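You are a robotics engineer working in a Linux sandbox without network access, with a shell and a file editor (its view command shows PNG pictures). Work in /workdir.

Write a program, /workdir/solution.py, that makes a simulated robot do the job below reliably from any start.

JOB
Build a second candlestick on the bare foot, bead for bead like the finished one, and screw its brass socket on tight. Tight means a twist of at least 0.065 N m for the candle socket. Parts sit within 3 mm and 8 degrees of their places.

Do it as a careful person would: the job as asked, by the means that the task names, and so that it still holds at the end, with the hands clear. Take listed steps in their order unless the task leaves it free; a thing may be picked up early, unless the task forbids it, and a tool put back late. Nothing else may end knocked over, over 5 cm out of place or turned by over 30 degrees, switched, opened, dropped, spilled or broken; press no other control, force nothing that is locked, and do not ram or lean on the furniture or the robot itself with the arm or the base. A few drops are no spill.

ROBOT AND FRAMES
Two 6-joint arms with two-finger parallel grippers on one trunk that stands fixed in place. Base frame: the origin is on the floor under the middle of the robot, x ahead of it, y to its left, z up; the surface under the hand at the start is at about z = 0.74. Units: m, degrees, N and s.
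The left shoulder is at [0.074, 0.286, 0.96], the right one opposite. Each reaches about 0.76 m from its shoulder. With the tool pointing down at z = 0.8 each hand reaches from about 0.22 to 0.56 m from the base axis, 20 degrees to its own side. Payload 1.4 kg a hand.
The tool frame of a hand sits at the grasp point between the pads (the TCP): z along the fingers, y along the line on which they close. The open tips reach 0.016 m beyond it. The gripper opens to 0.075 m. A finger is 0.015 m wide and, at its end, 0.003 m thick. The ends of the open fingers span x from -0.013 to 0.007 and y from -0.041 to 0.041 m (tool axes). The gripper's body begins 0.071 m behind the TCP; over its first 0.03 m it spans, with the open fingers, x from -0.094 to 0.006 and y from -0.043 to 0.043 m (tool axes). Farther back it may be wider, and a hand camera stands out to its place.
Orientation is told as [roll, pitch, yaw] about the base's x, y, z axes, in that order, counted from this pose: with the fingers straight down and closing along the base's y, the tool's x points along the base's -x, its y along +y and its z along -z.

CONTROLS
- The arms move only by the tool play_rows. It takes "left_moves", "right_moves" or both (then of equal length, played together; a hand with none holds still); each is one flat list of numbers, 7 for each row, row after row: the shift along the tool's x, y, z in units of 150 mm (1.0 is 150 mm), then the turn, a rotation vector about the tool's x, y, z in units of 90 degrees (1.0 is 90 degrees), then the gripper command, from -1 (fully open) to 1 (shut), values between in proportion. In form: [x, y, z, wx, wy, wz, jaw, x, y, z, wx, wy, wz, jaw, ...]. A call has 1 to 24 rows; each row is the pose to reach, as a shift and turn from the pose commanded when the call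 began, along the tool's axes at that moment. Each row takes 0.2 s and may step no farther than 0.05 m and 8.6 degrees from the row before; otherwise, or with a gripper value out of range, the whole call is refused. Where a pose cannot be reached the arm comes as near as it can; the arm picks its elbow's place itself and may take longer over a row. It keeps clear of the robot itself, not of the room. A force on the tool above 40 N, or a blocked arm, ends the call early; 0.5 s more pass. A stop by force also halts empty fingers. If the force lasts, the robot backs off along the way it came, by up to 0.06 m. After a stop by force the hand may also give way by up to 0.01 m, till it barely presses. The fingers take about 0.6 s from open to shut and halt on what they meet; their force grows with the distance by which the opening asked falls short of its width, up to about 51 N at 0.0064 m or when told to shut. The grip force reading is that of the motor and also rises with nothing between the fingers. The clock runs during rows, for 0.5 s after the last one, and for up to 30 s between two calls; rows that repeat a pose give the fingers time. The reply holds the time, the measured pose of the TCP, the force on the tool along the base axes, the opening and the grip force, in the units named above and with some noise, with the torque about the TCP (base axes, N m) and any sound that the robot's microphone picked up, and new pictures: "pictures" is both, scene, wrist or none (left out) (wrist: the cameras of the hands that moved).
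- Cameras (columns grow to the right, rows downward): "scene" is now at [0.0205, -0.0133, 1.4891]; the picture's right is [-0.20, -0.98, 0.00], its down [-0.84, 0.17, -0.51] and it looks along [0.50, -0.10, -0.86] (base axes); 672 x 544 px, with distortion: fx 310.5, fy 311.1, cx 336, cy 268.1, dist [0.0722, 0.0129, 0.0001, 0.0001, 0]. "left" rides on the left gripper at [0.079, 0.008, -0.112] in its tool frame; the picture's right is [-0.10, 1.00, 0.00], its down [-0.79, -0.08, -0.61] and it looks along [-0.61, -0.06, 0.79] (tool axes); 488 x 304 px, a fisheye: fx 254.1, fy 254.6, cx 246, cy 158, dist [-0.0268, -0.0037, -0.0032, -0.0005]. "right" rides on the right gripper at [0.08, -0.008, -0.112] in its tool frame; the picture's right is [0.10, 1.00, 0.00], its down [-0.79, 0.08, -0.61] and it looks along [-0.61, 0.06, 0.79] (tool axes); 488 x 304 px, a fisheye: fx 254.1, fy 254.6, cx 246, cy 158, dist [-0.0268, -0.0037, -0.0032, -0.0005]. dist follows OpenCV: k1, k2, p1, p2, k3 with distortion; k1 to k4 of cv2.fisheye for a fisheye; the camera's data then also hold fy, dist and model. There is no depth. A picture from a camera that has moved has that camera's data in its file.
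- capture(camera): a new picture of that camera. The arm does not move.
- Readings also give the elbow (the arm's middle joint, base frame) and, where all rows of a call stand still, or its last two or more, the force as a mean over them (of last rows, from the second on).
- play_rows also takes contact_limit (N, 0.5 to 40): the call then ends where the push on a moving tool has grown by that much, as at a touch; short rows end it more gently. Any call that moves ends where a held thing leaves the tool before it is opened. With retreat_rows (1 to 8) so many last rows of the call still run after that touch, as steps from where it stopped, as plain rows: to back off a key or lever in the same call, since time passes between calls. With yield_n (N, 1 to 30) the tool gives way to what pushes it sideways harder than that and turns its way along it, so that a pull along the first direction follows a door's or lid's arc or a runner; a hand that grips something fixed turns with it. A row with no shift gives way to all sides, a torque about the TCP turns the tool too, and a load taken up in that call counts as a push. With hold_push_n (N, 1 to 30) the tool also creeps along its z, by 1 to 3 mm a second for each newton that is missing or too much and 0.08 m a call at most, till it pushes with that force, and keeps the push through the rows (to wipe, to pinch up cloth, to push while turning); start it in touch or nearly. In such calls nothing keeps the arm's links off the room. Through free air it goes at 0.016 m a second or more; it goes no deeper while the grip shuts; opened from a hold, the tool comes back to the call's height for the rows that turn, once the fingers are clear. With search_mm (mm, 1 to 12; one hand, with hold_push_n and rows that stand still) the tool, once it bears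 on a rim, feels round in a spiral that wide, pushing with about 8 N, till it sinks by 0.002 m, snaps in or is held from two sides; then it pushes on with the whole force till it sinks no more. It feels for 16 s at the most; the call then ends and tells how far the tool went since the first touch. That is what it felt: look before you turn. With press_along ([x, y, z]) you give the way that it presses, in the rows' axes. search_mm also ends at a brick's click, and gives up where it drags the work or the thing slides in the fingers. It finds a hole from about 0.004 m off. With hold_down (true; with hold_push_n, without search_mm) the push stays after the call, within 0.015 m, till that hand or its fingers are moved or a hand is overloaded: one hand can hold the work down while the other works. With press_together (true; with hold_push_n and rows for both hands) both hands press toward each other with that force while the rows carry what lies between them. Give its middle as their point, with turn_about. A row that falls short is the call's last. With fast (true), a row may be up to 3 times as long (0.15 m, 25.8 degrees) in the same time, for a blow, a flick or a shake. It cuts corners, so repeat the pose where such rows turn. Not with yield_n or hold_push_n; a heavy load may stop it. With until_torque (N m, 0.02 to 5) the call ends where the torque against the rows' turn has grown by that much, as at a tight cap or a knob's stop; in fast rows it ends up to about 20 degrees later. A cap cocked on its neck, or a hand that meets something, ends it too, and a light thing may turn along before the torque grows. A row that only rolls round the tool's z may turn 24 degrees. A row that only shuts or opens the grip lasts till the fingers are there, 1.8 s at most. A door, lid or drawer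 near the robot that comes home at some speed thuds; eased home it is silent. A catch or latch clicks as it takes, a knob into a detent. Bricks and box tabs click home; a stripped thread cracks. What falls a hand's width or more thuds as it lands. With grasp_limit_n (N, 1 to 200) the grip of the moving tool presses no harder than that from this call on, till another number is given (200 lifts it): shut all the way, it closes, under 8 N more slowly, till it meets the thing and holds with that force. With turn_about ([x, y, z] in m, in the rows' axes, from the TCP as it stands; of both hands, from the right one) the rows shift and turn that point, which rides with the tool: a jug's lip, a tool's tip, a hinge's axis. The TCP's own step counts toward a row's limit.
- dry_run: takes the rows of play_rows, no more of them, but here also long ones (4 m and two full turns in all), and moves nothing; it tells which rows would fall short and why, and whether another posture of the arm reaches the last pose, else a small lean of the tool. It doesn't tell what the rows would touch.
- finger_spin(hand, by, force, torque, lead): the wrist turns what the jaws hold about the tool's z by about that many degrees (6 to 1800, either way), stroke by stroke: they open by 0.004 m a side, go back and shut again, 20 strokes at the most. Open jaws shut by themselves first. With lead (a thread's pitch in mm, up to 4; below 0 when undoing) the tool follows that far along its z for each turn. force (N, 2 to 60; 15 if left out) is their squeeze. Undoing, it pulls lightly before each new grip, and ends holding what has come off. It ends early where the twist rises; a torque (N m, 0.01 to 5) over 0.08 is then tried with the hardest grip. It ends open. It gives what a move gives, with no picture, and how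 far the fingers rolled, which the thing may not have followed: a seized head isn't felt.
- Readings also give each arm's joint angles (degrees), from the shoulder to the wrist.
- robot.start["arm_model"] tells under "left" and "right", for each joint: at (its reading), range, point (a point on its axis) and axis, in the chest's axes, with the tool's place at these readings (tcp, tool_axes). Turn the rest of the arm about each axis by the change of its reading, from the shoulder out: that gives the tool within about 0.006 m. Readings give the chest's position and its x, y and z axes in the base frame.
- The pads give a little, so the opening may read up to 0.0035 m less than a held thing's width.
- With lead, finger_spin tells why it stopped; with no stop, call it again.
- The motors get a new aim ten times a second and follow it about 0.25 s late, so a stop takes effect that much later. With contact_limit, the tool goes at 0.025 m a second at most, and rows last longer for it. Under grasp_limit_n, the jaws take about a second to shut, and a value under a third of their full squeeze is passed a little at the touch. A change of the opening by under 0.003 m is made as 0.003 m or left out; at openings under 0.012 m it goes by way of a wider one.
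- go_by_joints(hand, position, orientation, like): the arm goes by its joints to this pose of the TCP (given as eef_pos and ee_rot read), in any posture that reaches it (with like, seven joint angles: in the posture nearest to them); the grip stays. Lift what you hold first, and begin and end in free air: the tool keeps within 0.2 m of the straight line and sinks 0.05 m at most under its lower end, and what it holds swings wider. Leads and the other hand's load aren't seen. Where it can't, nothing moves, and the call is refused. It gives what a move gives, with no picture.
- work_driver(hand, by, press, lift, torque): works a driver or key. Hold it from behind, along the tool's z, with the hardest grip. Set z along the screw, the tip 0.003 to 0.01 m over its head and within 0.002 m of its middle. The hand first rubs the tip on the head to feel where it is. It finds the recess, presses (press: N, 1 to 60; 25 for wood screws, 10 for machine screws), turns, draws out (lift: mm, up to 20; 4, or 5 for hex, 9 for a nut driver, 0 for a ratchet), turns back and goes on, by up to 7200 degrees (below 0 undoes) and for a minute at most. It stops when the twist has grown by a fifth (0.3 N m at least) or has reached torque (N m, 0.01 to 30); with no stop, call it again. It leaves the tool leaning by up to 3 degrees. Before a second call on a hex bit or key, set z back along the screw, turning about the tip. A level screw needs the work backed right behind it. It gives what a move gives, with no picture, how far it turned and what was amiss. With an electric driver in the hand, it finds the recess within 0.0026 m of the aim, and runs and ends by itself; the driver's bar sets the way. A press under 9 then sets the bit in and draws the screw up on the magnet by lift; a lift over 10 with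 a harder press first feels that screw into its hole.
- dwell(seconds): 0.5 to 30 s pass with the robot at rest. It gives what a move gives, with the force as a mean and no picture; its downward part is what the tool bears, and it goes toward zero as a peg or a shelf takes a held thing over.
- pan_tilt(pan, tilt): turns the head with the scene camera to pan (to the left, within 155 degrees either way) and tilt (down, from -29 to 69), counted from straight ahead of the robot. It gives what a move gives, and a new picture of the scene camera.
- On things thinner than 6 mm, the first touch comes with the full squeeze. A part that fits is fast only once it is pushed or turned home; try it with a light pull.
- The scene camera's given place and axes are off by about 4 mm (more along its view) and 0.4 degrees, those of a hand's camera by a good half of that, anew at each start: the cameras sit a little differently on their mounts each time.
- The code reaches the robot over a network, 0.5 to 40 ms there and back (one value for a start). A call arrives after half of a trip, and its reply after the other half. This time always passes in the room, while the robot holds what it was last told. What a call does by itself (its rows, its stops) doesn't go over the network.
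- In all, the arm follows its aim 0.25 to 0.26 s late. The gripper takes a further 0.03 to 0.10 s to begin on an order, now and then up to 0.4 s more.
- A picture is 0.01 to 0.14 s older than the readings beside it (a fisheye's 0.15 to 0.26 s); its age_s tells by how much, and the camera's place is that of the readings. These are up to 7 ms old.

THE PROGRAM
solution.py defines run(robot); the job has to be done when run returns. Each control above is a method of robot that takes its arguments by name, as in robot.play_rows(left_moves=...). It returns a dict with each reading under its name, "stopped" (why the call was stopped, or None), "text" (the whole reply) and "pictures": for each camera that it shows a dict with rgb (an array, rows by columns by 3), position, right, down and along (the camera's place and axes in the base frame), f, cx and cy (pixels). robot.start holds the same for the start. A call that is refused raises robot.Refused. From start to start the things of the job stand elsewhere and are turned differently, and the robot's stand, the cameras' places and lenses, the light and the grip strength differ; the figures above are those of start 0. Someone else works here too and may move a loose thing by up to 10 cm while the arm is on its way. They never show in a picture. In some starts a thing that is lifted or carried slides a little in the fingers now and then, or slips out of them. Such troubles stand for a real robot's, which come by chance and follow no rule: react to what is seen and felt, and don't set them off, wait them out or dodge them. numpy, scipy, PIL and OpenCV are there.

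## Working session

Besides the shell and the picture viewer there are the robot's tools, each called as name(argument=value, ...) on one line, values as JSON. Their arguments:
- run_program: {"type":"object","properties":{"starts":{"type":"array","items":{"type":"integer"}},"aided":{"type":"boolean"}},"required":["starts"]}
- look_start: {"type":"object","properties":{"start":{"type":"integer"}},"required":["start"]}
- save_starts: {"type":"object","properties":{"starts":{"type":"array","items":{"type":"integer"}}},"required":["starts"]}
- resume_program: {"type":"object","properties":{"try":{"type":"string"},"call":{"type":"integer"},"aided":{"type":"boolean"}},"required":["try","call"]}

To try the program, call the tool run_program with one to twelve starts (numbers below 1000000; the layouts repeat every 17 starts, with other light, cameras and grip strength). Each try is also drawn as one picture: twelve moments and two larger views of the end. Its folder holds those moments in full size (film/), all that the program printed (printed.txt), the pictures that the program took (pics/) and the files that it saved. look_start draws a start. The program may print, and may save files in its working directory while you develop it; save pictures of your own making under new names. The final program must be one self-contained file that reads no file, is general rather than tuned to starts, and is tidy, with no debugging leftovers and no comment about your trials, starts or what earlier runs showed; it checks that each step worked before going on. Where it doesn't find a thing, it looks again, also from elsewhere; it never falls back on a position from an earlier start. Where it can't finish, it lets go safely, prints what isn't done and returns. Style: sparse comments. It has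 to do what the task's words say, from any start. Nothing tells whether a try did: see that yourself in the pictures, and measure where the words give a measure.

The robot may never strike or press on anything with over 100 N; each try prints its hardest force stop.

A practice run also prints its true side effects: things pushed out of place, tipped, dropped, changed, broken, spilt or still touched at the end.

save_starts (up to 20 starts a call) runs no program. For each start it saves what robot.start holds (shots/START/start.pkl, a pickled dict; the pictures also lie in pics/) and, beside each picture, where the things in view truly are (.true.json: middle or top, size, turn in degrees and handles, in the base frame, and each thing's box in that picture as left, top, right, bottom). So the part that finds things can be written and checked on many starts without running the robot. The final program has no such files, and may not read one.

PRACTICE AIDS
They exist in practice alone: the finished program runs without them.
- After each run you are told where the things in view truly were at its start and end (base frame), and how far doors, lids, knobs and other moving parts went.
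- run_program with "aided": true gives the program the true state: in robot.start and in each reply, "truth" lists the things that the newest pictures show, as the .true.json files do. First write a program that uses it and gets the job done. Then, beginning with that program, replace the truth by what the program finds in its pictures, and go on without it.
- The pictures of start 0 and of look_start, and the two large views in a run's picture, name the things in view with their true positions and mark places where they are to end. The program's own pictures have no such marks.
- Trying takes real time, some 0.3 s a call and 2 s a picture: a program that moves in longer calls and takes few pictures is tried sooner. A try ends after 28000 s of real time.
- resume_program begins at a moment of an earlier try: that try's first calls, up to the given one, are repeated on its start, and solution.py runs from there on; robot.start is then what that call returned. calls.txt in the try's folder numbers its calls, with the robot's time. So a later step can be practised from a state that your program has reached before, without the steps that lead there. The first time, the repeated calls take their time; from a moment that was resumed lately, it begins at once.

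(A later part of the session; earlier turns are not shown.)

```bash
cd /workdir && ls && wc -l src/*.py && cat mk.sh && cat scratch/e14.py && cat src/job.py
```

```text
__pycache__
mk.sh
pics
runs
scratch
shots
solution.py
src
start0
tools
   205 src/arm.py
    72 src/arm0.py
   153 src/base.py
   102 src/bench.py
   143 src/calib.py
    51 src/camera.py
   135 src/cell.py
    82 src/fit.py
   139 src/grasp.py
   205 src/handle.py
   236 src/job.py
    63 src/model.py
    68 src/pose.py
    63 src/rec.py
   147 src/shapes.py
   140 src/space.py
   154 src/spot.py
  2158 total
#!/bin/sh
cd /workdir/src; cat base.py camera.py shapes.py fit.py spot.py pose.py space.py arm.py calib.py bench.py model.py grasp.py cell.py handle.py job.py rec.py ../scratch/$1.py > ../solution.py; cd ..; python3 -c "import runpy;runpy.run_path('solution.py')"; python3 tools/names.py


def experiment(robot):
    note.job = Job(robot)
    note.job.work()


# shifts (m, along the tool's x and y) with which to try a part on the rod's tip
FEELERS = np.array([(0, 0, 0), (0, 0, 0), (2, 0, 0), (-2, 0, 0), (0, 2, 0), (0, -2, 0), (3.5, 0, 0), (-3.5, 0, 0)]) / 1000
# the twist (N m) beyond that of free turning that has to be felt twice; the socket is tight from 0.065 on
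FIRM_TWIST = 0.12
SCREWING_GRIP = Body('socket', [-0.003, 0, 0.013], [0, 0, -1])


class Job(Handling):
    """The steps of building the candlestick."""

    def __init__(self, robot):
        super().__init__(robot)
        self.wanted, self.built, self.twists = None, 0, [0.07]
        self.unchecked = self.tight = self.done = False

    def read_model(self):
        bench = self.bench
        bench.model, views = self.examine_stand(bench.model, (20, 30))
        kinds, clearness = read_beads(bench.model, views)
        note('model', kinds, clearness)
        if clearness < 0.45:
            raise Trouble('the beads of the finished candlestick are not clear to see')
        self.wanted = kinds + ['socket']

    def foot_is_ready(self):
        return self.bench.foot.examined and self.bench.foot.tilt() < 2 and self.screwing_arms()

    def ready_foot(self):
        """Examines the bare foot and moves it if it leans or stands where no hand can screw on it."""
        self.bench.foot = self.examine_stand(self.bench.foot, (30, 50))[0]
        if not self.foot_is_ready():
            self.set_down(self.take(self.bench.foot))

    def sight_foot(self, view):
        bench, foot = self.bench, self.bench.foot
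        others = bench.things + bench.threaded() + self.loads()
        if len(sightings(foot, view, 2, others)[0]) < 12:
            return
        seen = refit(foot, view, others, 0.001)
        note('rod', (seen.p - foot.p) * 1000, seen.score, versus(seen))
        if seen.score < 0.4:
            foot.examined = False
            raise Trouble('the foot is not where it was seen')
        foot.p = seen.p

    def sight_rod(self, arm):
        """Measures the part in the hand and the rod in one picture; gives the way from the part's bore to the rod's tip."""
        view = arm.look()
        self.check_hold(arm, view)
        self.sight_foot(view)
        return self.bench.foot.at(TIP) - arm.carried().at(-arm.held.shape.half)

    def dip(self, arm, feeler):
        """Lines the part up over the tip and lowers it by the shoulder alone; tells whether the rod went in."""
        for _ in range(4):
            miss = self.sight_rod(arm) + feeler
            note('miss', miss * 1000, truly(arm))
            if norm(miss[:2]) < 0.001:
                break
            arm.nudge(arm.held.at(-arm.held.shape.half), miss, np.eye(3)[:2])
        above, self.bench.stack, self.unchecked = arm.q, self.wanted[:self.built + 1], True
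        arm.follow([above, above + [0, (miss[2] - 0.011) / arm.kin.jacobian(above)[2, 1], 0, 0, 0, 0]], 0.003, free=False)
        miss = self.sight_rod(arm)
        note('dipped', miss * 1000, truly(arm))
        entered = miss[2] > (0.002 if arm.held.kind == 'socket' else 0.005) and norm(miss[:2]) < 0.004
        if not entered:
            arm.follow([arm.q, above], 0.003, free=False)
        return entered

    def find_rod(self, arm, R):
        """Brings the held part's bore on to the rod's tip."""
        foot, held = self.bench.foot, arm.held
        height = next((height for height in (0.055, 0.042) if arm.kin.solve(*over_rod(foot, held, R, height))[1] > 2), 0.03)
        self.travel(arm, arm.kin.solve(*over_rod(foot, held, R, height))[0], speed=0.02)
        self.sight_rod(arm)
        try:
            for feeler in FEELERS:
                arm.glide(*over_rod(foot, arm.held, R, 0.005))
                if self.dip(arm, R @ feeler * [1, 1, 0]):
                    return
                if abs(lean_of(arm.held) - lean_of(held)) > 10:
                    break
            raise Trouble('the %s part does not go on the rod' % held.kind)
        except Trouble:
            self.leave_rod(arm, held)
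            raise

    def leave_rod(self, arm, held):
        """Rises along the rod; fingers that are to hold nothing open first."""
        if not arm.held:
            arm.release(grip_width(held.kind) + 0.014)
        arm.glide(*over_rod(self.bench.foot, held, arm.kin.pose(arm.q)[1], 0.03), speed=0.015)
        if not arm.held:
            arm.grip(JAW_SPAN)

    def thread(self, arm, R):
        depth = rod_depth(self.bench, arm.held)
        self.find_rod(arm, R)
        held = arm.held
        try:
            arm.glide(*over_rod(self.bench.foot, held, R, -depth), 0.008, free=False)
            note('lowered', truly(arm))
        finally:
            arm.forget_load()
            self.leave_rod(arm, held)

    def turn_hand(self, arm, held, first, last, height):
        """Turns the upright hand about the rod, with the socket's underside that high over the tip."""
        way = [arm.kin.solve(*over_rod(self.bench.foot, held, tool_axes(yaw), height))[0]
               for yaw in np.linspace(first, last, 2 + int(abs(last - first) / 5))]
        return arm.follow([arm.q] + way[1:], free=False)

    def stroke(self, arm, held, high, low):
        """Turns the socket clockwise under a light push, till the wrist's range ends or the twist has clearly grown."""
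        arm.grip(0.0, 7, grasp_limit_n=35)
        if not 0.022 < arm.width < 0.031:
            raise Trouble('the fingers missed the socket')
        arm.burden, yaw, beyond = -0.4, high, np.zeros(4)
        while yaw > low + 3 and not self.tight:
            before, yaw = yaw, max(yaw - (10 if beyond[-1] > FIRM_TWIST / 2 else 20), low)
            self.twists.append(self.turn_hand(arm, held, before, yaw, -0.005)[arm.side + '_torque'][2])
            beyond = self.twists[-4:] - np.median(self.twists)
            self.tight = (beyond > FIRM_TWIST).sum() >= 2
        note('stroke', np.array(self.twists[-10:]), arm.width, (self.bench.foot.at(TIP) - held.moved(*arm.kin.pose(arm.q)).at(-0.019)) * 1000, screwed())

    def screw_on(self, arm):
        """Sets the socket on the rod, if the hand holds it, and screws it down in strokes."""
        foot = self.bench.foot
        low, high = stroke_range(arm, foot)
        note('range', arm.side, low, high)
        if arm.held:
            self.find_rod(arm, tool_axes(high))
        else:
            arm.grip(0.045)
            self.travel(arm, arm.kin.solve(*over_rod(foot, SCREWING_GRIP, tool_axes(high), 0.03))[0], speed=0.02)
            self.sight_foot(arm.look())
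            arm.glide(*over_rod(foot, SCREWING_GRIP, tool_axes(high), -0.004))
        self.unchecked = True
        self.twists += [np.median(self.twists)] * 3
        try:
            for _ in range(int(3300 / (high - low))):
                self.stroke(arm, arm.held or SCREWING_GRIP, high, low)
                if self.tight:
                    return
                arm.release(0.04)
                self.turn_hand(arm, SCREWING_GRIP, low, high, -0.004)
            raise Trouble('the socket does not come tight')
        finally:
            arm.forget_load()
            self.leave_rod(arm, SCREWING_GRIP)

    def check_stack(self):
        """Looks whether the part last brought to the rod is on it, and whether a tight socket is down on the beads."""
        bench, views = self.bench, []
        for dip in (22, 32, 26):
            views.append(self.look_at(bench.foot, 0.22, dip, views))
            self.sight_foot(views[-1])
            note('shown', np.array(beads_shown(bench.foot, views[-1:], bench.stack)))
            if beads_shown(bench.foot, views[-1:], bench.stack)[-1] > 0.35:
                break
        else:
            self.built, self.unchecked, self.tight = len(bench.stack) - 1, False, False
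            raise Trouble('the %s part is not on the rod' % bench.stack.pop())
        self.detours *= self.built == len(bench.stack)
        self.built, self.unchecked = len(bench.stack), False
        if self.tight:
            gap = socket_gap(bench.foot, bench.threaded()[-1], views)
            note('gap', gap * 1000, screwed())
            self.done = self.tight = gap < 0.003
            if not self.done:
                raise Trouble('the socket is not down on the beads')

    def add_part(self, kind):
        parts = self.search(kind)
        arm = self.take(self.examine(parts[self.detours // 4 % len(parts)]))
        direct = self.can_put_on(arm, arm.held)
        if not direct:
            self.set_down(arm)
        elif kind == 'socket':
            self.screw_on(arm)
        else:
            self.thread(arm, direct[1])

    def step(self):
        """Does whatever has to come next, by what the cameras show now."""
        if self.doubt:
            return self.get_bearings()
        bench, loaded = self.bench, [arm for arm in self.arms if arm.held]
        if not loaded or loaded[0].held.kind != 'foot':
            self.survey()
        if loaded:
            self.check_hold(loaded[0], loaded[0].look())
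            self.set_down(loaded[0])
        elif self.wanted is None:
            self.read_model()
        elif not self.foot_is_ready():
            self.ready_foot()
        elif self.unchecked:
            self.check_stack()
        else:
            if len(bench.stack) < len(self.wanted):
                self.add_part(self.wanted[len(bench.stack)])
            else:
                self.screw_on(min(self.screwing_arms(), key=lambda arm: arm.kin.distance(bench.foot.p)))
            if self.unchecked:
                self.check_stack()

    def attempt(self, action, *arguments):
        try:
            action(*arguments)
        except Exception as trouble:
            note('TROUBLE', trouble, '' if isinstance(trouble, Trouble) else traceback.format_exc())
            self.detours += 1

    def work(self):
        for _ in range(100):
            if self.done or self.detours > 14:
                break
            self.attempt(self.step)
        for arm in self.arms:
            if arm.held:
                self.attempt(self.set_down, arm)
            self.attempt(self.park, arm)
        if self.done:
            print('The candlestick is built and its socket is tight.')
        elif self.wanted is None:
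            print('Not done: the finished candlestick could not be read, so nothing was built.')
        else:
            missing = self.wanted[self.built:]
            print('Not done: the socket is not tight%s.' % (', and still to go on are ' + ', '.join(missing) if missing else ''))


def run(robot):
    Job(robot).work()
```

```bash
cd /workdir && cat src/handle.py
```

```text
FOOT_MASS = 0.5


class Handling(Cell):
    """Examining, taking and setting down the parts."""

    detours = 0

    def examine_stand(self, rough, dips):
        bench, views = self.bench, []
        for dip in dips:
            views.append(self.look_at(rough, 0.22, dip, views, views[-1].arm if views else None))
        others = bench.things + (bench.threaded() if rough is bench.foot else [])
        stand = find_stand(rough, views, bench.desk, others, rough is bench.foot)
        note('stand', stand.p, stand.tilt(), stand.score, versus(stand))
        if stand.score < 0.45:
            raise Trouble('a foot is not where it was seen')
        return bench.rest(stand, views, others), views

    def examine(self, rough):
        """The exact pose of a loose part."""
        bench, views = self.bench, []
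        for dip in (42, 60):
            views.append(self.look_at(rough, 0.165, dip, views, views[-1].arm if views else None))
            body = find_pose(rough, views, bench.others(rough))
            if body is None:
                bench.things.remove(rough)
                raise Trouble('the %s part is not where it was seen' % rough.kind)
            if body.tilt() < 6 and body.score > 0.55 and bench.is_level(body):
                break
        bench.things[bench.things.index(rough)] = body
        bench.rest(body, views, bench.others(body))
        bench.add_from(views[-1])
        note('examined', body.kind, len(views), body.p, body.tilt(), body.score, versus(body))
        return body

    def screwing_arms(self):
        return [arm for arm in self.arms if np.ptp(stroke_range(arm, self.bench.foot)) >= 85]

    def builders(self, kind):
        """The arms that can put on such a part if it stands upright."""
        if kind == 'socket':
            return self.screwing_arms()
        return [arm for arm in self.arms if any(rod_approach(arm, self.bench, held_at(kind, lean)) for lean in (0, 20))]

    def can_put_on(self, arm, held):
        if held.kind == 'foot' or abs(held.axis[1]) > 0.15 or not -35 < lean_of(held) < 26:
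            return None
        if held.kind == 'socket' and (abs(lean_of(held)) > 6 or arm not in self.screwing_arms()):
            return None
        return rod_approach(arm, self.bench, held)

    def spots_for(self, body):
        """Free places (x, y, z, cost) where the body would be handier."""
        bench = self.bench
        spots = bench.free_spots(body.shape.radius, 0.02, [body])
        far = np.array([arm.kin.distance(spots) for arm in self.arms])
        if body.kind == 'foot':
            cost = 40 * np.maximum(far.min(0) - 0.37, 0) + 20 * np.maximum(0.27 - far.min(0), 0)
            cost += 15 * np.maximum(far.max(0) - 0.46, 0) + 100 * (far.min(0) > 0.395)
            cost += sum(np.maximum(0.17 - norm((spots - thing.p)[:, :2]), 0) * (10 if bench.is_level(thing) else 40) for thing in bench.things)
        else:
            reach = far[[self.arms.index(arm) for arm in self.builders(body.kind) or self.arms]]
            cost = (30 * np.maximum(np.abs(reach - 0.36) - 0.05, 0) + 100 * (reach > 0.455)).min(0)
            cost += 30 * np.maximum(0.29 - spots[:, 0], 0)
        cost += 2 * norm((spots - body.p)[:, :2]) + 40 * np.maximum(0.05 - bench.free_room(spots, [body]) + body.shape.radius, 0)
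        return np.column_stack([spots, cost])[np.argsort(cost)[:120]]

    def choose_grip(self, body, step, least_room):
        """The grip that leads most surely to the rod: straight on to it if possible, else by a handier place."""
        bench, spots, outcomes, best = self.bench, self.spots_for(body), {}, None
        leans = (20, 30, 40, 45) if body.kind == 'foot' else range(-90, 91, step)
        grips = [grip for arm in self.arms for grip in find_grips(arm, bench, body, leans, step, least_room)]
        if body.kind in ('blue', 'purple', 'orange', 'green', 'black') and body.tilt() > 30:
            grips += [grip for arm in self.arms for grip in find_grips(arm, bench, body, range(-30, 46, 15), step, least_room, True)]
        for grip in sorted(grips, key=lambda grip: grip.cost + 8 * grip.askew):
            key = grip.arm, grip.lean, grip.askew
            if best and grip.cost + 8 * grip.askew > best.total:
                break
            if key not in outcomes:
                direct = not grip.askew and self.can_put_on(grip.arm, grip.held)
                if direct:
                    outcomes[key] = direct[0] + abs(grip.lean) / 20
                else:
                    down = set_down_pose(grip.arm, bench, grip.held, spots, [body])
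                    outcomes[key] = down[0] + 4 + 4 * grip.askew if down else np.inf
            grip.total = grip.cost + outcomes[key] + self.rng.uniform(0, 0.1 + 0.6 * max(self.detours - 2, 0))
            best = grip if grip.total < (best.total if best else 100) else best
        return best

    def hover(self, grip, body):
        """Brings the open hand before the body and sees that it is still there, with room for the fingers."""
        bench, arm = self.bench, grip.arm
        self.park(arm.partner)
        arm.grip(grip.gap)
        self.travel(arm, arm.kin.solve(*grip.pose(body, HOVER))[0], [body] if body.kind == 'foot' else [])
        view = arm.look()
        others = bench.things + bench.threaded() if body.kind == 'foot' else bench.others(body)
        seen = refit(body, view, others, 0.02)
        note('hover', (seen.p - body.p) * 1000, seen.score)
        if seen.score < 0.25 or norm(seen.p - body.p) > 0.014:
            raise Trouble('the %s part is not where it was seen' % body.kind)
        body.p = seen.p
        bench.add_from(view)
        if clearances(arm, bench, [arm.kin.solve(*grip.pose(body))[0]], grip.gap, [body])[0] < min(grip.room - 0.002, -0.003):
            raise Trouble('something lies in the way of the fingers')

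    def close_on(self, grip, body):
        arm, (p, R) = grip.arm, grip.pose(body)
        try:
            if norm(arm.home_in(p, R)) > 0.0055:
                raise Trouble('the fingers do not get round the %s part' % body.kind)
            note('at grip', (arm.kin.pose(arm.q)[0] - p) @ R * 1000)
            arm.grip(0.0, 7, grasp_limit_n=50 if body.kind == 'foot' else 18)
            note('closed', arm.width, grip.width, arm.reply[arm.side + '_finger_force'])
            if not max(grip.width - (0.012 if grip.askew else 0.0045), 0.002) < arm.width < grip.width + 0.003:
                raise Trouble('the fingers missed the %s part' % body.kind)
        except Trouble:
            self.let_go(arm, grip.gap)
            raise
        p, R = arm.source = arm.kin.pose(arm.q)
        arm.held, arm.gap = grip.held, arm.width
        arm.held.p = R.T @ (body.p - p) * [1, 0, 1]

    def take(self, body):
        """Picks the body up and gives the arm that holds it."""
        grip = self.choose_grip(body, 10, 0.001) or self.choose_grip(body, 5, -0.003)
        if grip is None:
            raise Trouble('there is no way to take the %s part' % body.kind)
        arm = grip.arm
        note('grip', body.kind, arm.side, grip.lean, grip.askew, grip.gap, grip.cost, grip.total)
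        try:
            self.hover(grip, body)
            self.close_on(grip, body)
        finally:
            body.examined = False
        if body.kind == 'foot':
            arm.burden = FOOT_MASS
        else:
            self.bench.things.remove(body)
        p, R = arm.source
        height = 0.06 if body.kind == 'foot' else 0.04
        lifts = [p + height * UP - back * across(R[:, 2], UP) for back in (0, 0.03, 0.06)] + [p - HOVER * R[:, 2]]
        arm.glide(next((top for top in lifts if arm.line(top)), lifts[-1]), speed=0.01)
        self.check_hold(arm, arm.look(), True)
        return arm

    def check_hold(self, arm, view, fresh=False):
        """Measures how the part lies in the fingers."""
        held = arm.held
        if arm.width < (0.002 if held.kind == 'foot' else 0.007):
            arm.forget_load()
            raise Trouble('the %s part has slipped out' % held.kind)
        if abs(arm.width - arm.gap) > 0.004:
            arm.gap = arm.width
            raise Trouble('the %s part has turned in the fingers' % held.kind)
        own = copy.copy(view)
        own.p, own.R = arm.eye, arm.eye_axes
        own.dull = held.shape.colour == 'brass'
        middle, level = np.array([0.0, 1.0, 0.0]), unit(np.cross([0, 1, 0], arm.kin.pose(arm.q)[1][2]))
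        trials = [fit(Body(held.kind, held.p, held.axis, 0.001, 0.03), [own], (3, 2, 1.5), [(middle, 0.0, 0.0004)]),
                  fit(Body(held.kind, held.p, held.axis, 0.005, 0.1), [own], (10, 7, 4, 2.5, 1.5),
                      [(middle, 0.0, 0.0004), (level, level @ held.p, 0.0012)])]
        if trials[1].score > trials[0].score + 0.15:
            arm.held = trials[1]
        elif fresh or norm(across(trials[0].p - held.p, unit(held.p - own.p))) > 0.0004:
            arm.held = trials[0]
        note('held', arm.held.p * 1000, lean_of(arm.held), arm.held.axis[1], [round(t.score, 2) for t in trials], arm.width, versus(arm.carried()))

    def let_go(self, arm, gap):
        """Opens the fingers and draws them back."""
        arm.release(gap)
        p, R = arm.kin.pose(arm.q)
        backs = [p - back * R[:, 2] for back in (HOVER, 0.03, 0.015)] + [p + 0.02 * UP]
        arm.glide(next((back for back in backs if arm.line(back)), p), speed=0.012)

    def set_down(self, arm):
        """Sets the held part on a handy free spot, or else back where it was taken."""
        bench, held = self.bench, arm.held
        self.detours += 1
        skip = [bench.foot] if held.kind == 'foot' else []
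        down = set_down_pose(arm, bench, held, self.spots_for(bench.foot if skip else arm.carried()), skip)
        for p, R in ([down[1:]] if down else []) + [arm.source]:
            if self.try_travel(arm, arm.kin.solve(p + (0.06 if skip else 0.04) * UP, R)[0], skip, speed=0.015):
                break
        else:
            raise Trouble('there is no way to set the %s part down' % held.kind)
        note('set down', down and down[0], p, held.moved(p, R).tilt())
        view = arm.look()
        self.check_hold(arm, view)
        bench.add_from(view, self.loads())
        before, now = held.moved(p, R), arm.held.moved(p, R)
        if p is not arm.source[0] and bench.free_room(now.at(-now.shape.half)[None], skip)[0] < now.shape.radius:
            raise Trouble('the spot for the %s part is not free' % held.kind)
        try:
            arm.glide(p + (before.lowest() - now.lowest() - (0.002 if skip else 0.0)) * UP, R, 0.006)
            note('down', (arm.kin.pose(arm.q)[0] - p) * 1000, versus(arm.carried()))
        finally:
            if skip:
                bench.foot = now
            else:
                bench.things.append(now)
            self.let_go(arm, grip_width(held.kind) + (0.03 if skip else 0.016))
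```

```bash
cd /workdir && cat src/cell.py src/model.py src/grasp.py
```

```text
class Cell:
    """The two arms and what they know of the work top: moving about and looking."""

    def __init__(self, robot):
        self.robot, self.bench = robot, None
        self.arms = [Arm(robot, 'left'), Arm(robot, 'right')]
        self.arms[0].partner, self.arms[1].partner = self.arms[::-1]
        self.rng = np.random.default_rng(0)
        self.doubt = 0.02

    def loads(self):
        return [arm.carried() for arm in self.arms if arm.held]

    def room(self, arm, skip=()):
        """The function that tells how much room the arm has, beyond the margins for travel."""
        centres, radii = arm.partner.balls(arm.partner.q)
        low = 0.012 + self.doubt
        obstacles = Obstacles(self.bench.posts(low, low + 0.01, skip), (centres[0], radii), BOARD + low, 0.012)
        return lambda q: obstacles.room(*arm.balls(q))

    def try_travel(self, arm, goal, skip=(), **options):
        self.park(arm.partner)
        way = find_way(arm.kin, arm.q, goal, self.room(arm, skip))
        if way is not None:
            arm.parked = False
            arm.follow(way, **options)
        return way is not None

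    def travel(self, arm, goal, skip=(), **options):
        if not self.try_travel(arm, goal, skip, **options):
            raise Trouble('the %s arm finds no free way' % arm.side)

    def park(self, arm):
        if not arm.parked:
            goal = arm.aside if arm.held else arm.home
            way = [arm.q, goal] if self.bench is None else find_way(arm.kin, arm.q, goal, self.room(arm), (0.012, 0.0, -0.008))
            if way is None:
                raise Trouble('the %s arm finds no way back' % arm.side)
            arm.follow(way, 0.035, rest=0)
            arm.parked = True

    def scene_view(self, picture):
        view = View(picture, self.gains)
        view.p, view.R = self.scene.p, self.scene.R
        return view

    def survey(self):
        for arm in self.arms:
            self.park(arm)
        view = self.scene_view(self.robot.capture(camera='scene')['pictures']['scene'])
        self.bench.update(view, self.loads())

    def get_bearings(self):
        """Looks over the work top and learns how far the arms' readings and the cameras' places are off."""
        for arm in self.arms:
            arm.set_errors(ARM_USUAL)
            arm.take_aim()
            self.park(arm)
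        picture = self.robot.pan_tilt(pan=0, tilt=58)['pictures']['scene']
        self.gains = white_balance([View(picture)])
        self.scene = View(picture, self.gains)
        self.bench = Bench(self.scene)
        marks = np.array([body.p for body in self.bench.things if body.kind != 'socket'])
        views = []
        for arm in self.arms:
            own = []
            self.park(arm.partner)
            for q in telling_poses(arm, marks, self.room(arm), 9):
                self.travel(arm, q, speed=0.035)
                own.append(arm.look())
            arm.gains = white_balance(own)
            for view in own:
                view.balance(arm.gains)
            arm.tips = find_fingertips(arm, own)
            views += own
        calibration = Calibration(self.arms, self.scene)
        calibration.learn(views)
        note('calibration', calibration.miss, calibration.count)
        tag('errors', errors=[a.errors for a in self.arms], gains=[a.gains for a in self.arms], scene=(self.scene.p, self.scene.R))
        if calibration.miss > 1.5:
            raise Trouble('the cameras do not agree')
        self.bench, self.doubt = Bench(self.scene), 0.0

    def vantage(self, arm, points, distance, dip, unlike=(), behind=()):
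        """A pose from which the points show from about that distance and dip, along another line than those given."""
        centre, room = points.mean(0), self.room(arm)
        poses, costs, sights = [], [], []
        for _ in range(500):
            R = tool_axes(arm.kin.bearing(centre) + self.rng.uniform(-75, 75), 62 - dip + self.rng.uniform(-20, 35))
            sight = R @ arm.eye_axes @ unit([self.rng.uniform(-0.4, 0.4), self.rng.uniform(-0.42, 0.1), 1])
            far = distance * self.rng.uniform(0.9, 1.8)
            q, margin = arm.kin.solve(centre - far * sight - R @ arm.eye, R)
            if margin > 4:
                poses.append(q), sights.append(far * sight)
                costs.append(3 * far / distance + abs(90 - angle(sight, -UP) - dip) / 15 + 2 * norm((q - arm.q) * JOINT_LEVER)
                             + sum(max(0, 35 - angle(sight, other)) for other in unlike) / 10)
        if not poses:
            return None
        poses, sights = np.array(poses), np.array(sights)
        lines = centre - sights[:, None] * np.linspace(0.2, 1, 12)[:, None]
        screens = Obstacles(self.bench.posts(-0.01, 0.0, behind))
        costs = np.array(costs) + 6 * (screens.room(lines, 0.018 * np.linspace(1, 0.2, 12)) < 0)
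        costs += 20 * (1 - in_sight(arm, arm.pixels(poses, points[None]), arm.gap, 8).mean(1)) + 100 * (room(poses) < 0.002)
        return poses[costs.argmin()] if costs.min() < 100 else None

    def look_at(self, body, distance, dip, earlier=(), arm=None):
        """A picture of the body by the nearer hand that can take one."""
        if body.kind == 'foot':
            points = np.vstack([body.ring(0.03, -0.08)[::18]] + [body.ring(0.012, h)[::18] for h in np.linspace(-0.05, 0.11, 6)])
        else:
            points = body.p + np.vstack([np.eye(3), -np.eye(3)]) * body.shape.size * 1.2
        first = arm or min(self.arms, key=lambda arm: arm.kin.distance(body.p) + 0.05 * arm.parked)
        for arm in (first, first, first.partner):
            goal = self.vantage(arm, points, distance, dip, [body.p - view.p for view in earlier], [body])
            if goal is not None and self.try_travel(arm, goal, speed=0.03):
                return arm.look()
        raise Trouble('no hand can get a look at the ' + body.kind)

    def search(self, kind):
        """Looks with the hands' cameras behind the candlesticks and then all over the work top for a loose part."""
        bench = self.bench
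        places = [stand.p + 0.09 * unit(across(stand.p - self.scene.p, UP)) for stand in (bench.model, bench.foot)]
        places += [(x, y) for y in (0.3, 0.0, -0.3) for x in (0.28, 0.5)]
        for place in places:
            if any(body.kind == kind for body in bench.things):
                break
            with contextlib.suppress(Trouble):
                bench.add_from(self.look_at(Body(kind, [*place[:2], BOARD]), 0.25, 55), sought=kind)
            note('searched', np.array(place), [body.kind for body in bench.things])
        parts = [body for body in bench.things if body.kind == kind]
        if not parts:
            raise Trouble('the %s part is not to be seen' % kind)
        return parts


def find_stand(rough, views, desk, others, bare):
    """The pose of a foot in close views; near the board's edge it may lean on it."""
    base = rough.at(-0.079)
    past, trials = desk.past_board(base), []
    outward = unit([desk.past_board(base + step) - past for step in np.eye(3) * 0.001])
    for tilt in (0, 0.19) if bare and abs(past) < 0.06 else (0,):
        axis = unit(UP + tilt * outward)
        trial = Body('foot', base + 0.079 * axis, axis, 0.006, 0.1 if bare else 0.02)
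        screens = others if bare else others + [Body('stack', trial.p)]
        trials.append(fit(trial, views, (10, 6, 4, 2.5, 1.5), others=screens))
    return max(trials, key=lambda trial: trial.score)


def colours_along(stand, views):
    """For each colour, its share of the left, middle and right of a stand's front, millimetre by millimetre from the boss up."""
    heights = BOSS + 0.001 * (np.arange(190) + 0.5)
    hits, seen = dict.fromkeys(COLOURS, 0), 1e-6
    for view in views:
        front = unit(across(view.p - stand.p, stand.axis))
        spots = 0.011 * front + np.outer([-0.005, 0, 0.005], np.cross(front, stand.axis))
        pixels = view.project(stand.at(heights[:, None])[:, None] + spots)
        columns, rows = np.moveaxis(np.clip(pixels.round().astype(int), 0, np.array(view.rgb.shape[1::-1]) - 1), -1, 0)
        _, sat, value = np.moveaxis(cv2.cvtColor(view.light, cv2.COLOR_RGB2HSV), -1, 0)
        masks = dict(colour_masks(view), white=(sat < 0.25) & (value > 0.22), black=(sat < 0.45) & (value < 0.2))
        free = view.free[rows, columns]
        seen = seen + free
        for name in COLOURS:
            hits[name] = hits[name] + (masks[name][rows, columns] & free)
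    return {name: hit / seen for name, hit in hits.items()}


def beads_shown(stand, views, kinds):
    """How well each of these beads shows in its place on a stand."""
    shares = colours_along(stand, views)
    tops = np.cumsum([round(2000 * SHAPES[kind].half) for kind in kinds])
    return [shares[SHAPES[kind].colour][bottom:top].mean(0).min() for kind, bottom, top in zip(kinds, [0, *tops], tops)]


def read_beads(stand, views):
    """The beads on a finished candlestick from the foot up, and how well the least clear of them shows."""
    share = {name: shares.mean(1) for name, shares in colours_along(stand, views).items()}
    best = {0: (0.0, [], 1.0)}
    for top in range(145):
        if top in best:
            total, kinds, least = best[top]
            for kind in BEADS:
                shape = SHAPES[kind]
                length = round(2000 * shape.half)
                run = share[shape.colour][top:top + length]
                longer = (total + run.sum() - 0.3 * length, kinds + [kind], min(least, run.mean()))
                best[top + length] = max(longer, best.get(top + length, longer))
    ends = [(total + share['brass'][top:top + 30].sum() - 0.5 * share['brass'][top + 44:].sum(), kinds, least)
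            for top, (total, kinds, least) in best.items() if 128 <= top <= 143]
    return max(ends)[1:]


def socket_gap(foot, seated, views):
    """How far the socket stands above its seat."""
    ties = [(way, way @ seated.p, 0.0005) for way in frame_of(foot.axis)]
    trials = [fit(Body('socket', seated.at(gap), foot.axis, 0.003, 0.01), views, (4, 2.5, 1.5), ties) for gap in (0, 0.003, 0.006)]
    return (max(trials, key=lambda trial: trial.score).p - seated.p) @ foot.axis


HOVER = 0.045


def grip_width(kind):
    return {'foot': 0.005, 'socket': 0.028}.get(kind, 2 * SHAPES[kind].radius)


def held_at(kind, lean):
    """Where a body is to lie in the tool's axes, as deep between the pads as its underside allows."""
    height, floor = {'foot': (0.03, 0.03), 'socket': (0.012, 0.012)}.get(kind, (0.0, SHAPES[kind].half - 0.002))
    sin, cos = math.sin(math.radians(lean)), math.cos(math.radians(lean))
    axis = np.array([-sin, 0, -cos])
    depth = np.clip((floor - 0.005 * abs(sin)) / max(cos, 0.1), 0.0025 if abs(lean) < 45 else 0.0045,
                    {'foot': 0.014, 'socket': 0.011}.get(kind, 0.0085))
    return Body(kind, np.array([0.003 - 0.3 * depth, 0, FINGER_END - depth]) - height * axis, axis)


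def lean_of(held):
    return math.degrees(math.atan2(-held.axis[0], -held.axis[2]))


class Grip:
    """A way to take a body. The fingers close square to its axis, unless the grip is askew."""

    def __init__(self, arm, body, R, lean, askew):
        self.arm, self.R, self.lean, self.askew = arm, R, lean, askew
        self.held = held_at(body.kind, lean)
        if askew:
            self.held.axis = R.T @ body.axis * -np.sign(R[:, 2] @ body.axis)
        self.width = 2 * body.shape.below(np.roll(self.held.axis, 1)) if askew else grip_width(body.kind)

    def pose(self, body, back=0.0):
        axis = self.R @ self.held.axis
        R = self.R if self.askew else turn_between(axis, body.axis * np.sign(body.axis @ axis)) @ self.R
        return body.p - R @ self.held.p - back * R[:, 2], R


def clearances(arm, bench, q, gap, skip, leaning=None, tall=0.004):
    """The least room from the hand to the things, to the ground, and to the ground if the board is wider than it seems."""
    centres, radii = arm_balls(arm.kin, np.array(q), gap)
    radii = radii + 0.003 * (radii > 0.0115)
    things = Obstacles(bench.posts(0.0, tall, skip))
    floors = [(bench.over_ground(centres, leaning, margin) - radii).min() for margin in (0.003, 0.009)]
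    return things.room(centres, radii).min(), *floors


def find_grips(arm, bench, body, leans, step, least_room, askew=False):
    """All ways in which the arm can take the body, each with a cost for how awkward it is."""
    grips = []
    leaning = body if body.kind in ('spacer', 'white') and 5 < body.tilt() < 65 else None
    upper = body.axis * (1 if body.kind == 'socket' else np.sign(body.axis[2] + 1e-9))
    axes = [UP] if askew else [upper, -upper] if body.kind in BEADS and body.tilt() > 30 else [upper]
    for axis, lean, yaw in itertools.product(axes, leans, arm.kin.bearing(body.p) + np.arange(0, 360, step)):
        R = turn_between(UP + [1e-9, 0, 0], axis) @ tool_axes(yaw, lean)
        slant = angle(R[:, 2], -UP)
        if slant > 60 or askew and 0.65 < abs(R[:, 1] @ body.axis) < 0.97:
            continue
        grip = Grip(arm, body, R, lean, askew)
        q, margins = zip(*(arm.kin.solve(*grip.pose(body, back)) for back in (0, 0.02, HOVER)))
        if min(margins) < 2:
            continue
        strain = slant / 60 + max(0, 8 - min(margins)) / 6 + abs(q[0][5]) / 200 + abs(q[0][4] - 90) / 60
        options = []
        for spare, price in ((0.024, 0), (0.014, 0.4), (0.008, 1.4)):
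            gap = grip.width + spare + 0.01 * (body.kind == 'foot')
            room, floor, edge = clearances(arm, bench, q, gap, [body], leaning)
            if room > least_room and floor > -0.0012:
                tightness = np.maximum([0.01 - room, 0.001 - room, 0.001 - floor, min(floor, 0.001) - edge], 0) @ [330, 1000, 1000, 400]
                options.append((strain + price + tightness, gap, room))
        if options:
            grip.cost, grip.gap, grip.room = min(options)
            grips.append(grip)
    return grips


def over_rod(foot, held, R, height):
    """The tool's pose, turned about as R, with the held part in line with the rod and its underside that high over the tip."""
    R = turn_between(R @ held.axis, foot.axis) @ R
    return foot.at(TIP + height) - R @ held.at(-held.shape.half), R


def rod_depth(bench, held):
    """How far down the rod the hand can bring a part, before its seat or before the rod meets the gripper's body."""
    room = (held.at(-held.shape.half)[2] + 0.06) / max(-held.axis[2], 0.1)
    return min(TIP - bench.top() - 0.002, room, 0.1)


def rod_approach(arm, bench, held):
    """The cost and the tool's axes of the easiest way to bring the held part down the rod; None if there is none."""
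    ways = []
    for yaw in range(-90, 91, 15):
        R = tool_axes(arm.kin.bearing(bench.foot.p) + yaw, lean_of(held))
        q, margins = zip(*(arm.kin.solve(*over_rod(bench.foot, held, R, height)) for height in (0.03, 0, -rod_depth(bench, held))))
        if min(margins) > 2.5:
            room = min(clearances(arm, bench, q, grip_width(held.kind) + 0.012, [bench.foot]))
            if room > 0.008:
                ways.append((max(0, 8 - min(margins)) / 4 + abs(yaw) / 120 + abs(q[1][4] - 90) / 30 + max(0, 0.02 - room) / 0.01, R))
    return min(ways, key=lambda way: way[0], default=None)


def resting_cost(body):
    """How far from a sure stand a body is if it is let go in this attitude; lying down is second best."""
    tilt = body.tilt()
    if tilt < body.shape.topple - 8:
        return tilt / 15
    return 5 + (90 - tilt) / 30 if body.kind in BEADS else 5 + tilt / 30


def set_down_pose(arm, bench, held, spots, skip):
    """The cheapest way to set the held body on one of the spots (x, y, z, cost), as (cost, position, axes)."""
    lean = float(np.clip(lean_of(held), -30, 45))
    slants = [(resting_cost(held.moved(0, tool_axes(0, slant))), slant) for slant in (lean, 45, 38, 30, 15, 0, -15, -23, -30)]
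    choices = sorted((spot[3] + cost, k, slant) for k, spot in enumerate(spots) for cost, slant in slants)
    for cost, k, slant in choices[:1500]:
        spot = spots[k, :3]
        for yaw in (0, 25, -25, 50, -50, 80, -80):
            R = tool_axes(arm.kin.bearing(spot) + yaw, slant)
            R = turn_between(R @ held.axis, UP) @ R if angle(R @ held.axis, UP) < 7 else R
            p = spot + held.shape.below(R @ held.axis) * UP - R @ held.p
            if arm.kin.solve(p, R)[1] < 4:
                continue
            q, margins = zip(*(arm.kin.solve(at, R) for at in (p, p + 0.07 * UP, p - HOVER * R[:, 2])))
            room, floor, _ = clearances(arm, bench, q, grip_width(held.kind) + 0.02, skip, tall=0.025)
            if min(margins) > 3 and room > 0.008 and floor > -0.0015:
                return cost, p, R
    return None


def stroke_range(arm, foot):
    """The widest range of yaws, up to 200 degrees, through which the arm can turn its upright hand over the rod."""
    p = foot.at(TIP + 0.02)
    yaws = arm.kin.bearing(p) + np.arange(-130, 131, 5)
    free = [min(arm.kin.solve(p + h * UP, tool_axes(yaw))[1] for h in (0.0, 0.04)) > 3 for yaw in yaws]
    runs = [[yaw for yaw, _ in run] for ok, run in itertools.groupby(zip(yaws, free), lambda pair: pair[1]) if ok]
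    low, high = max(((run[0], run[-1]) for run in runs), key=np.ptp, default=(0, 0))
    spare = max(high - low - 200, 0) / 2
    return low + spare, high - spare
```

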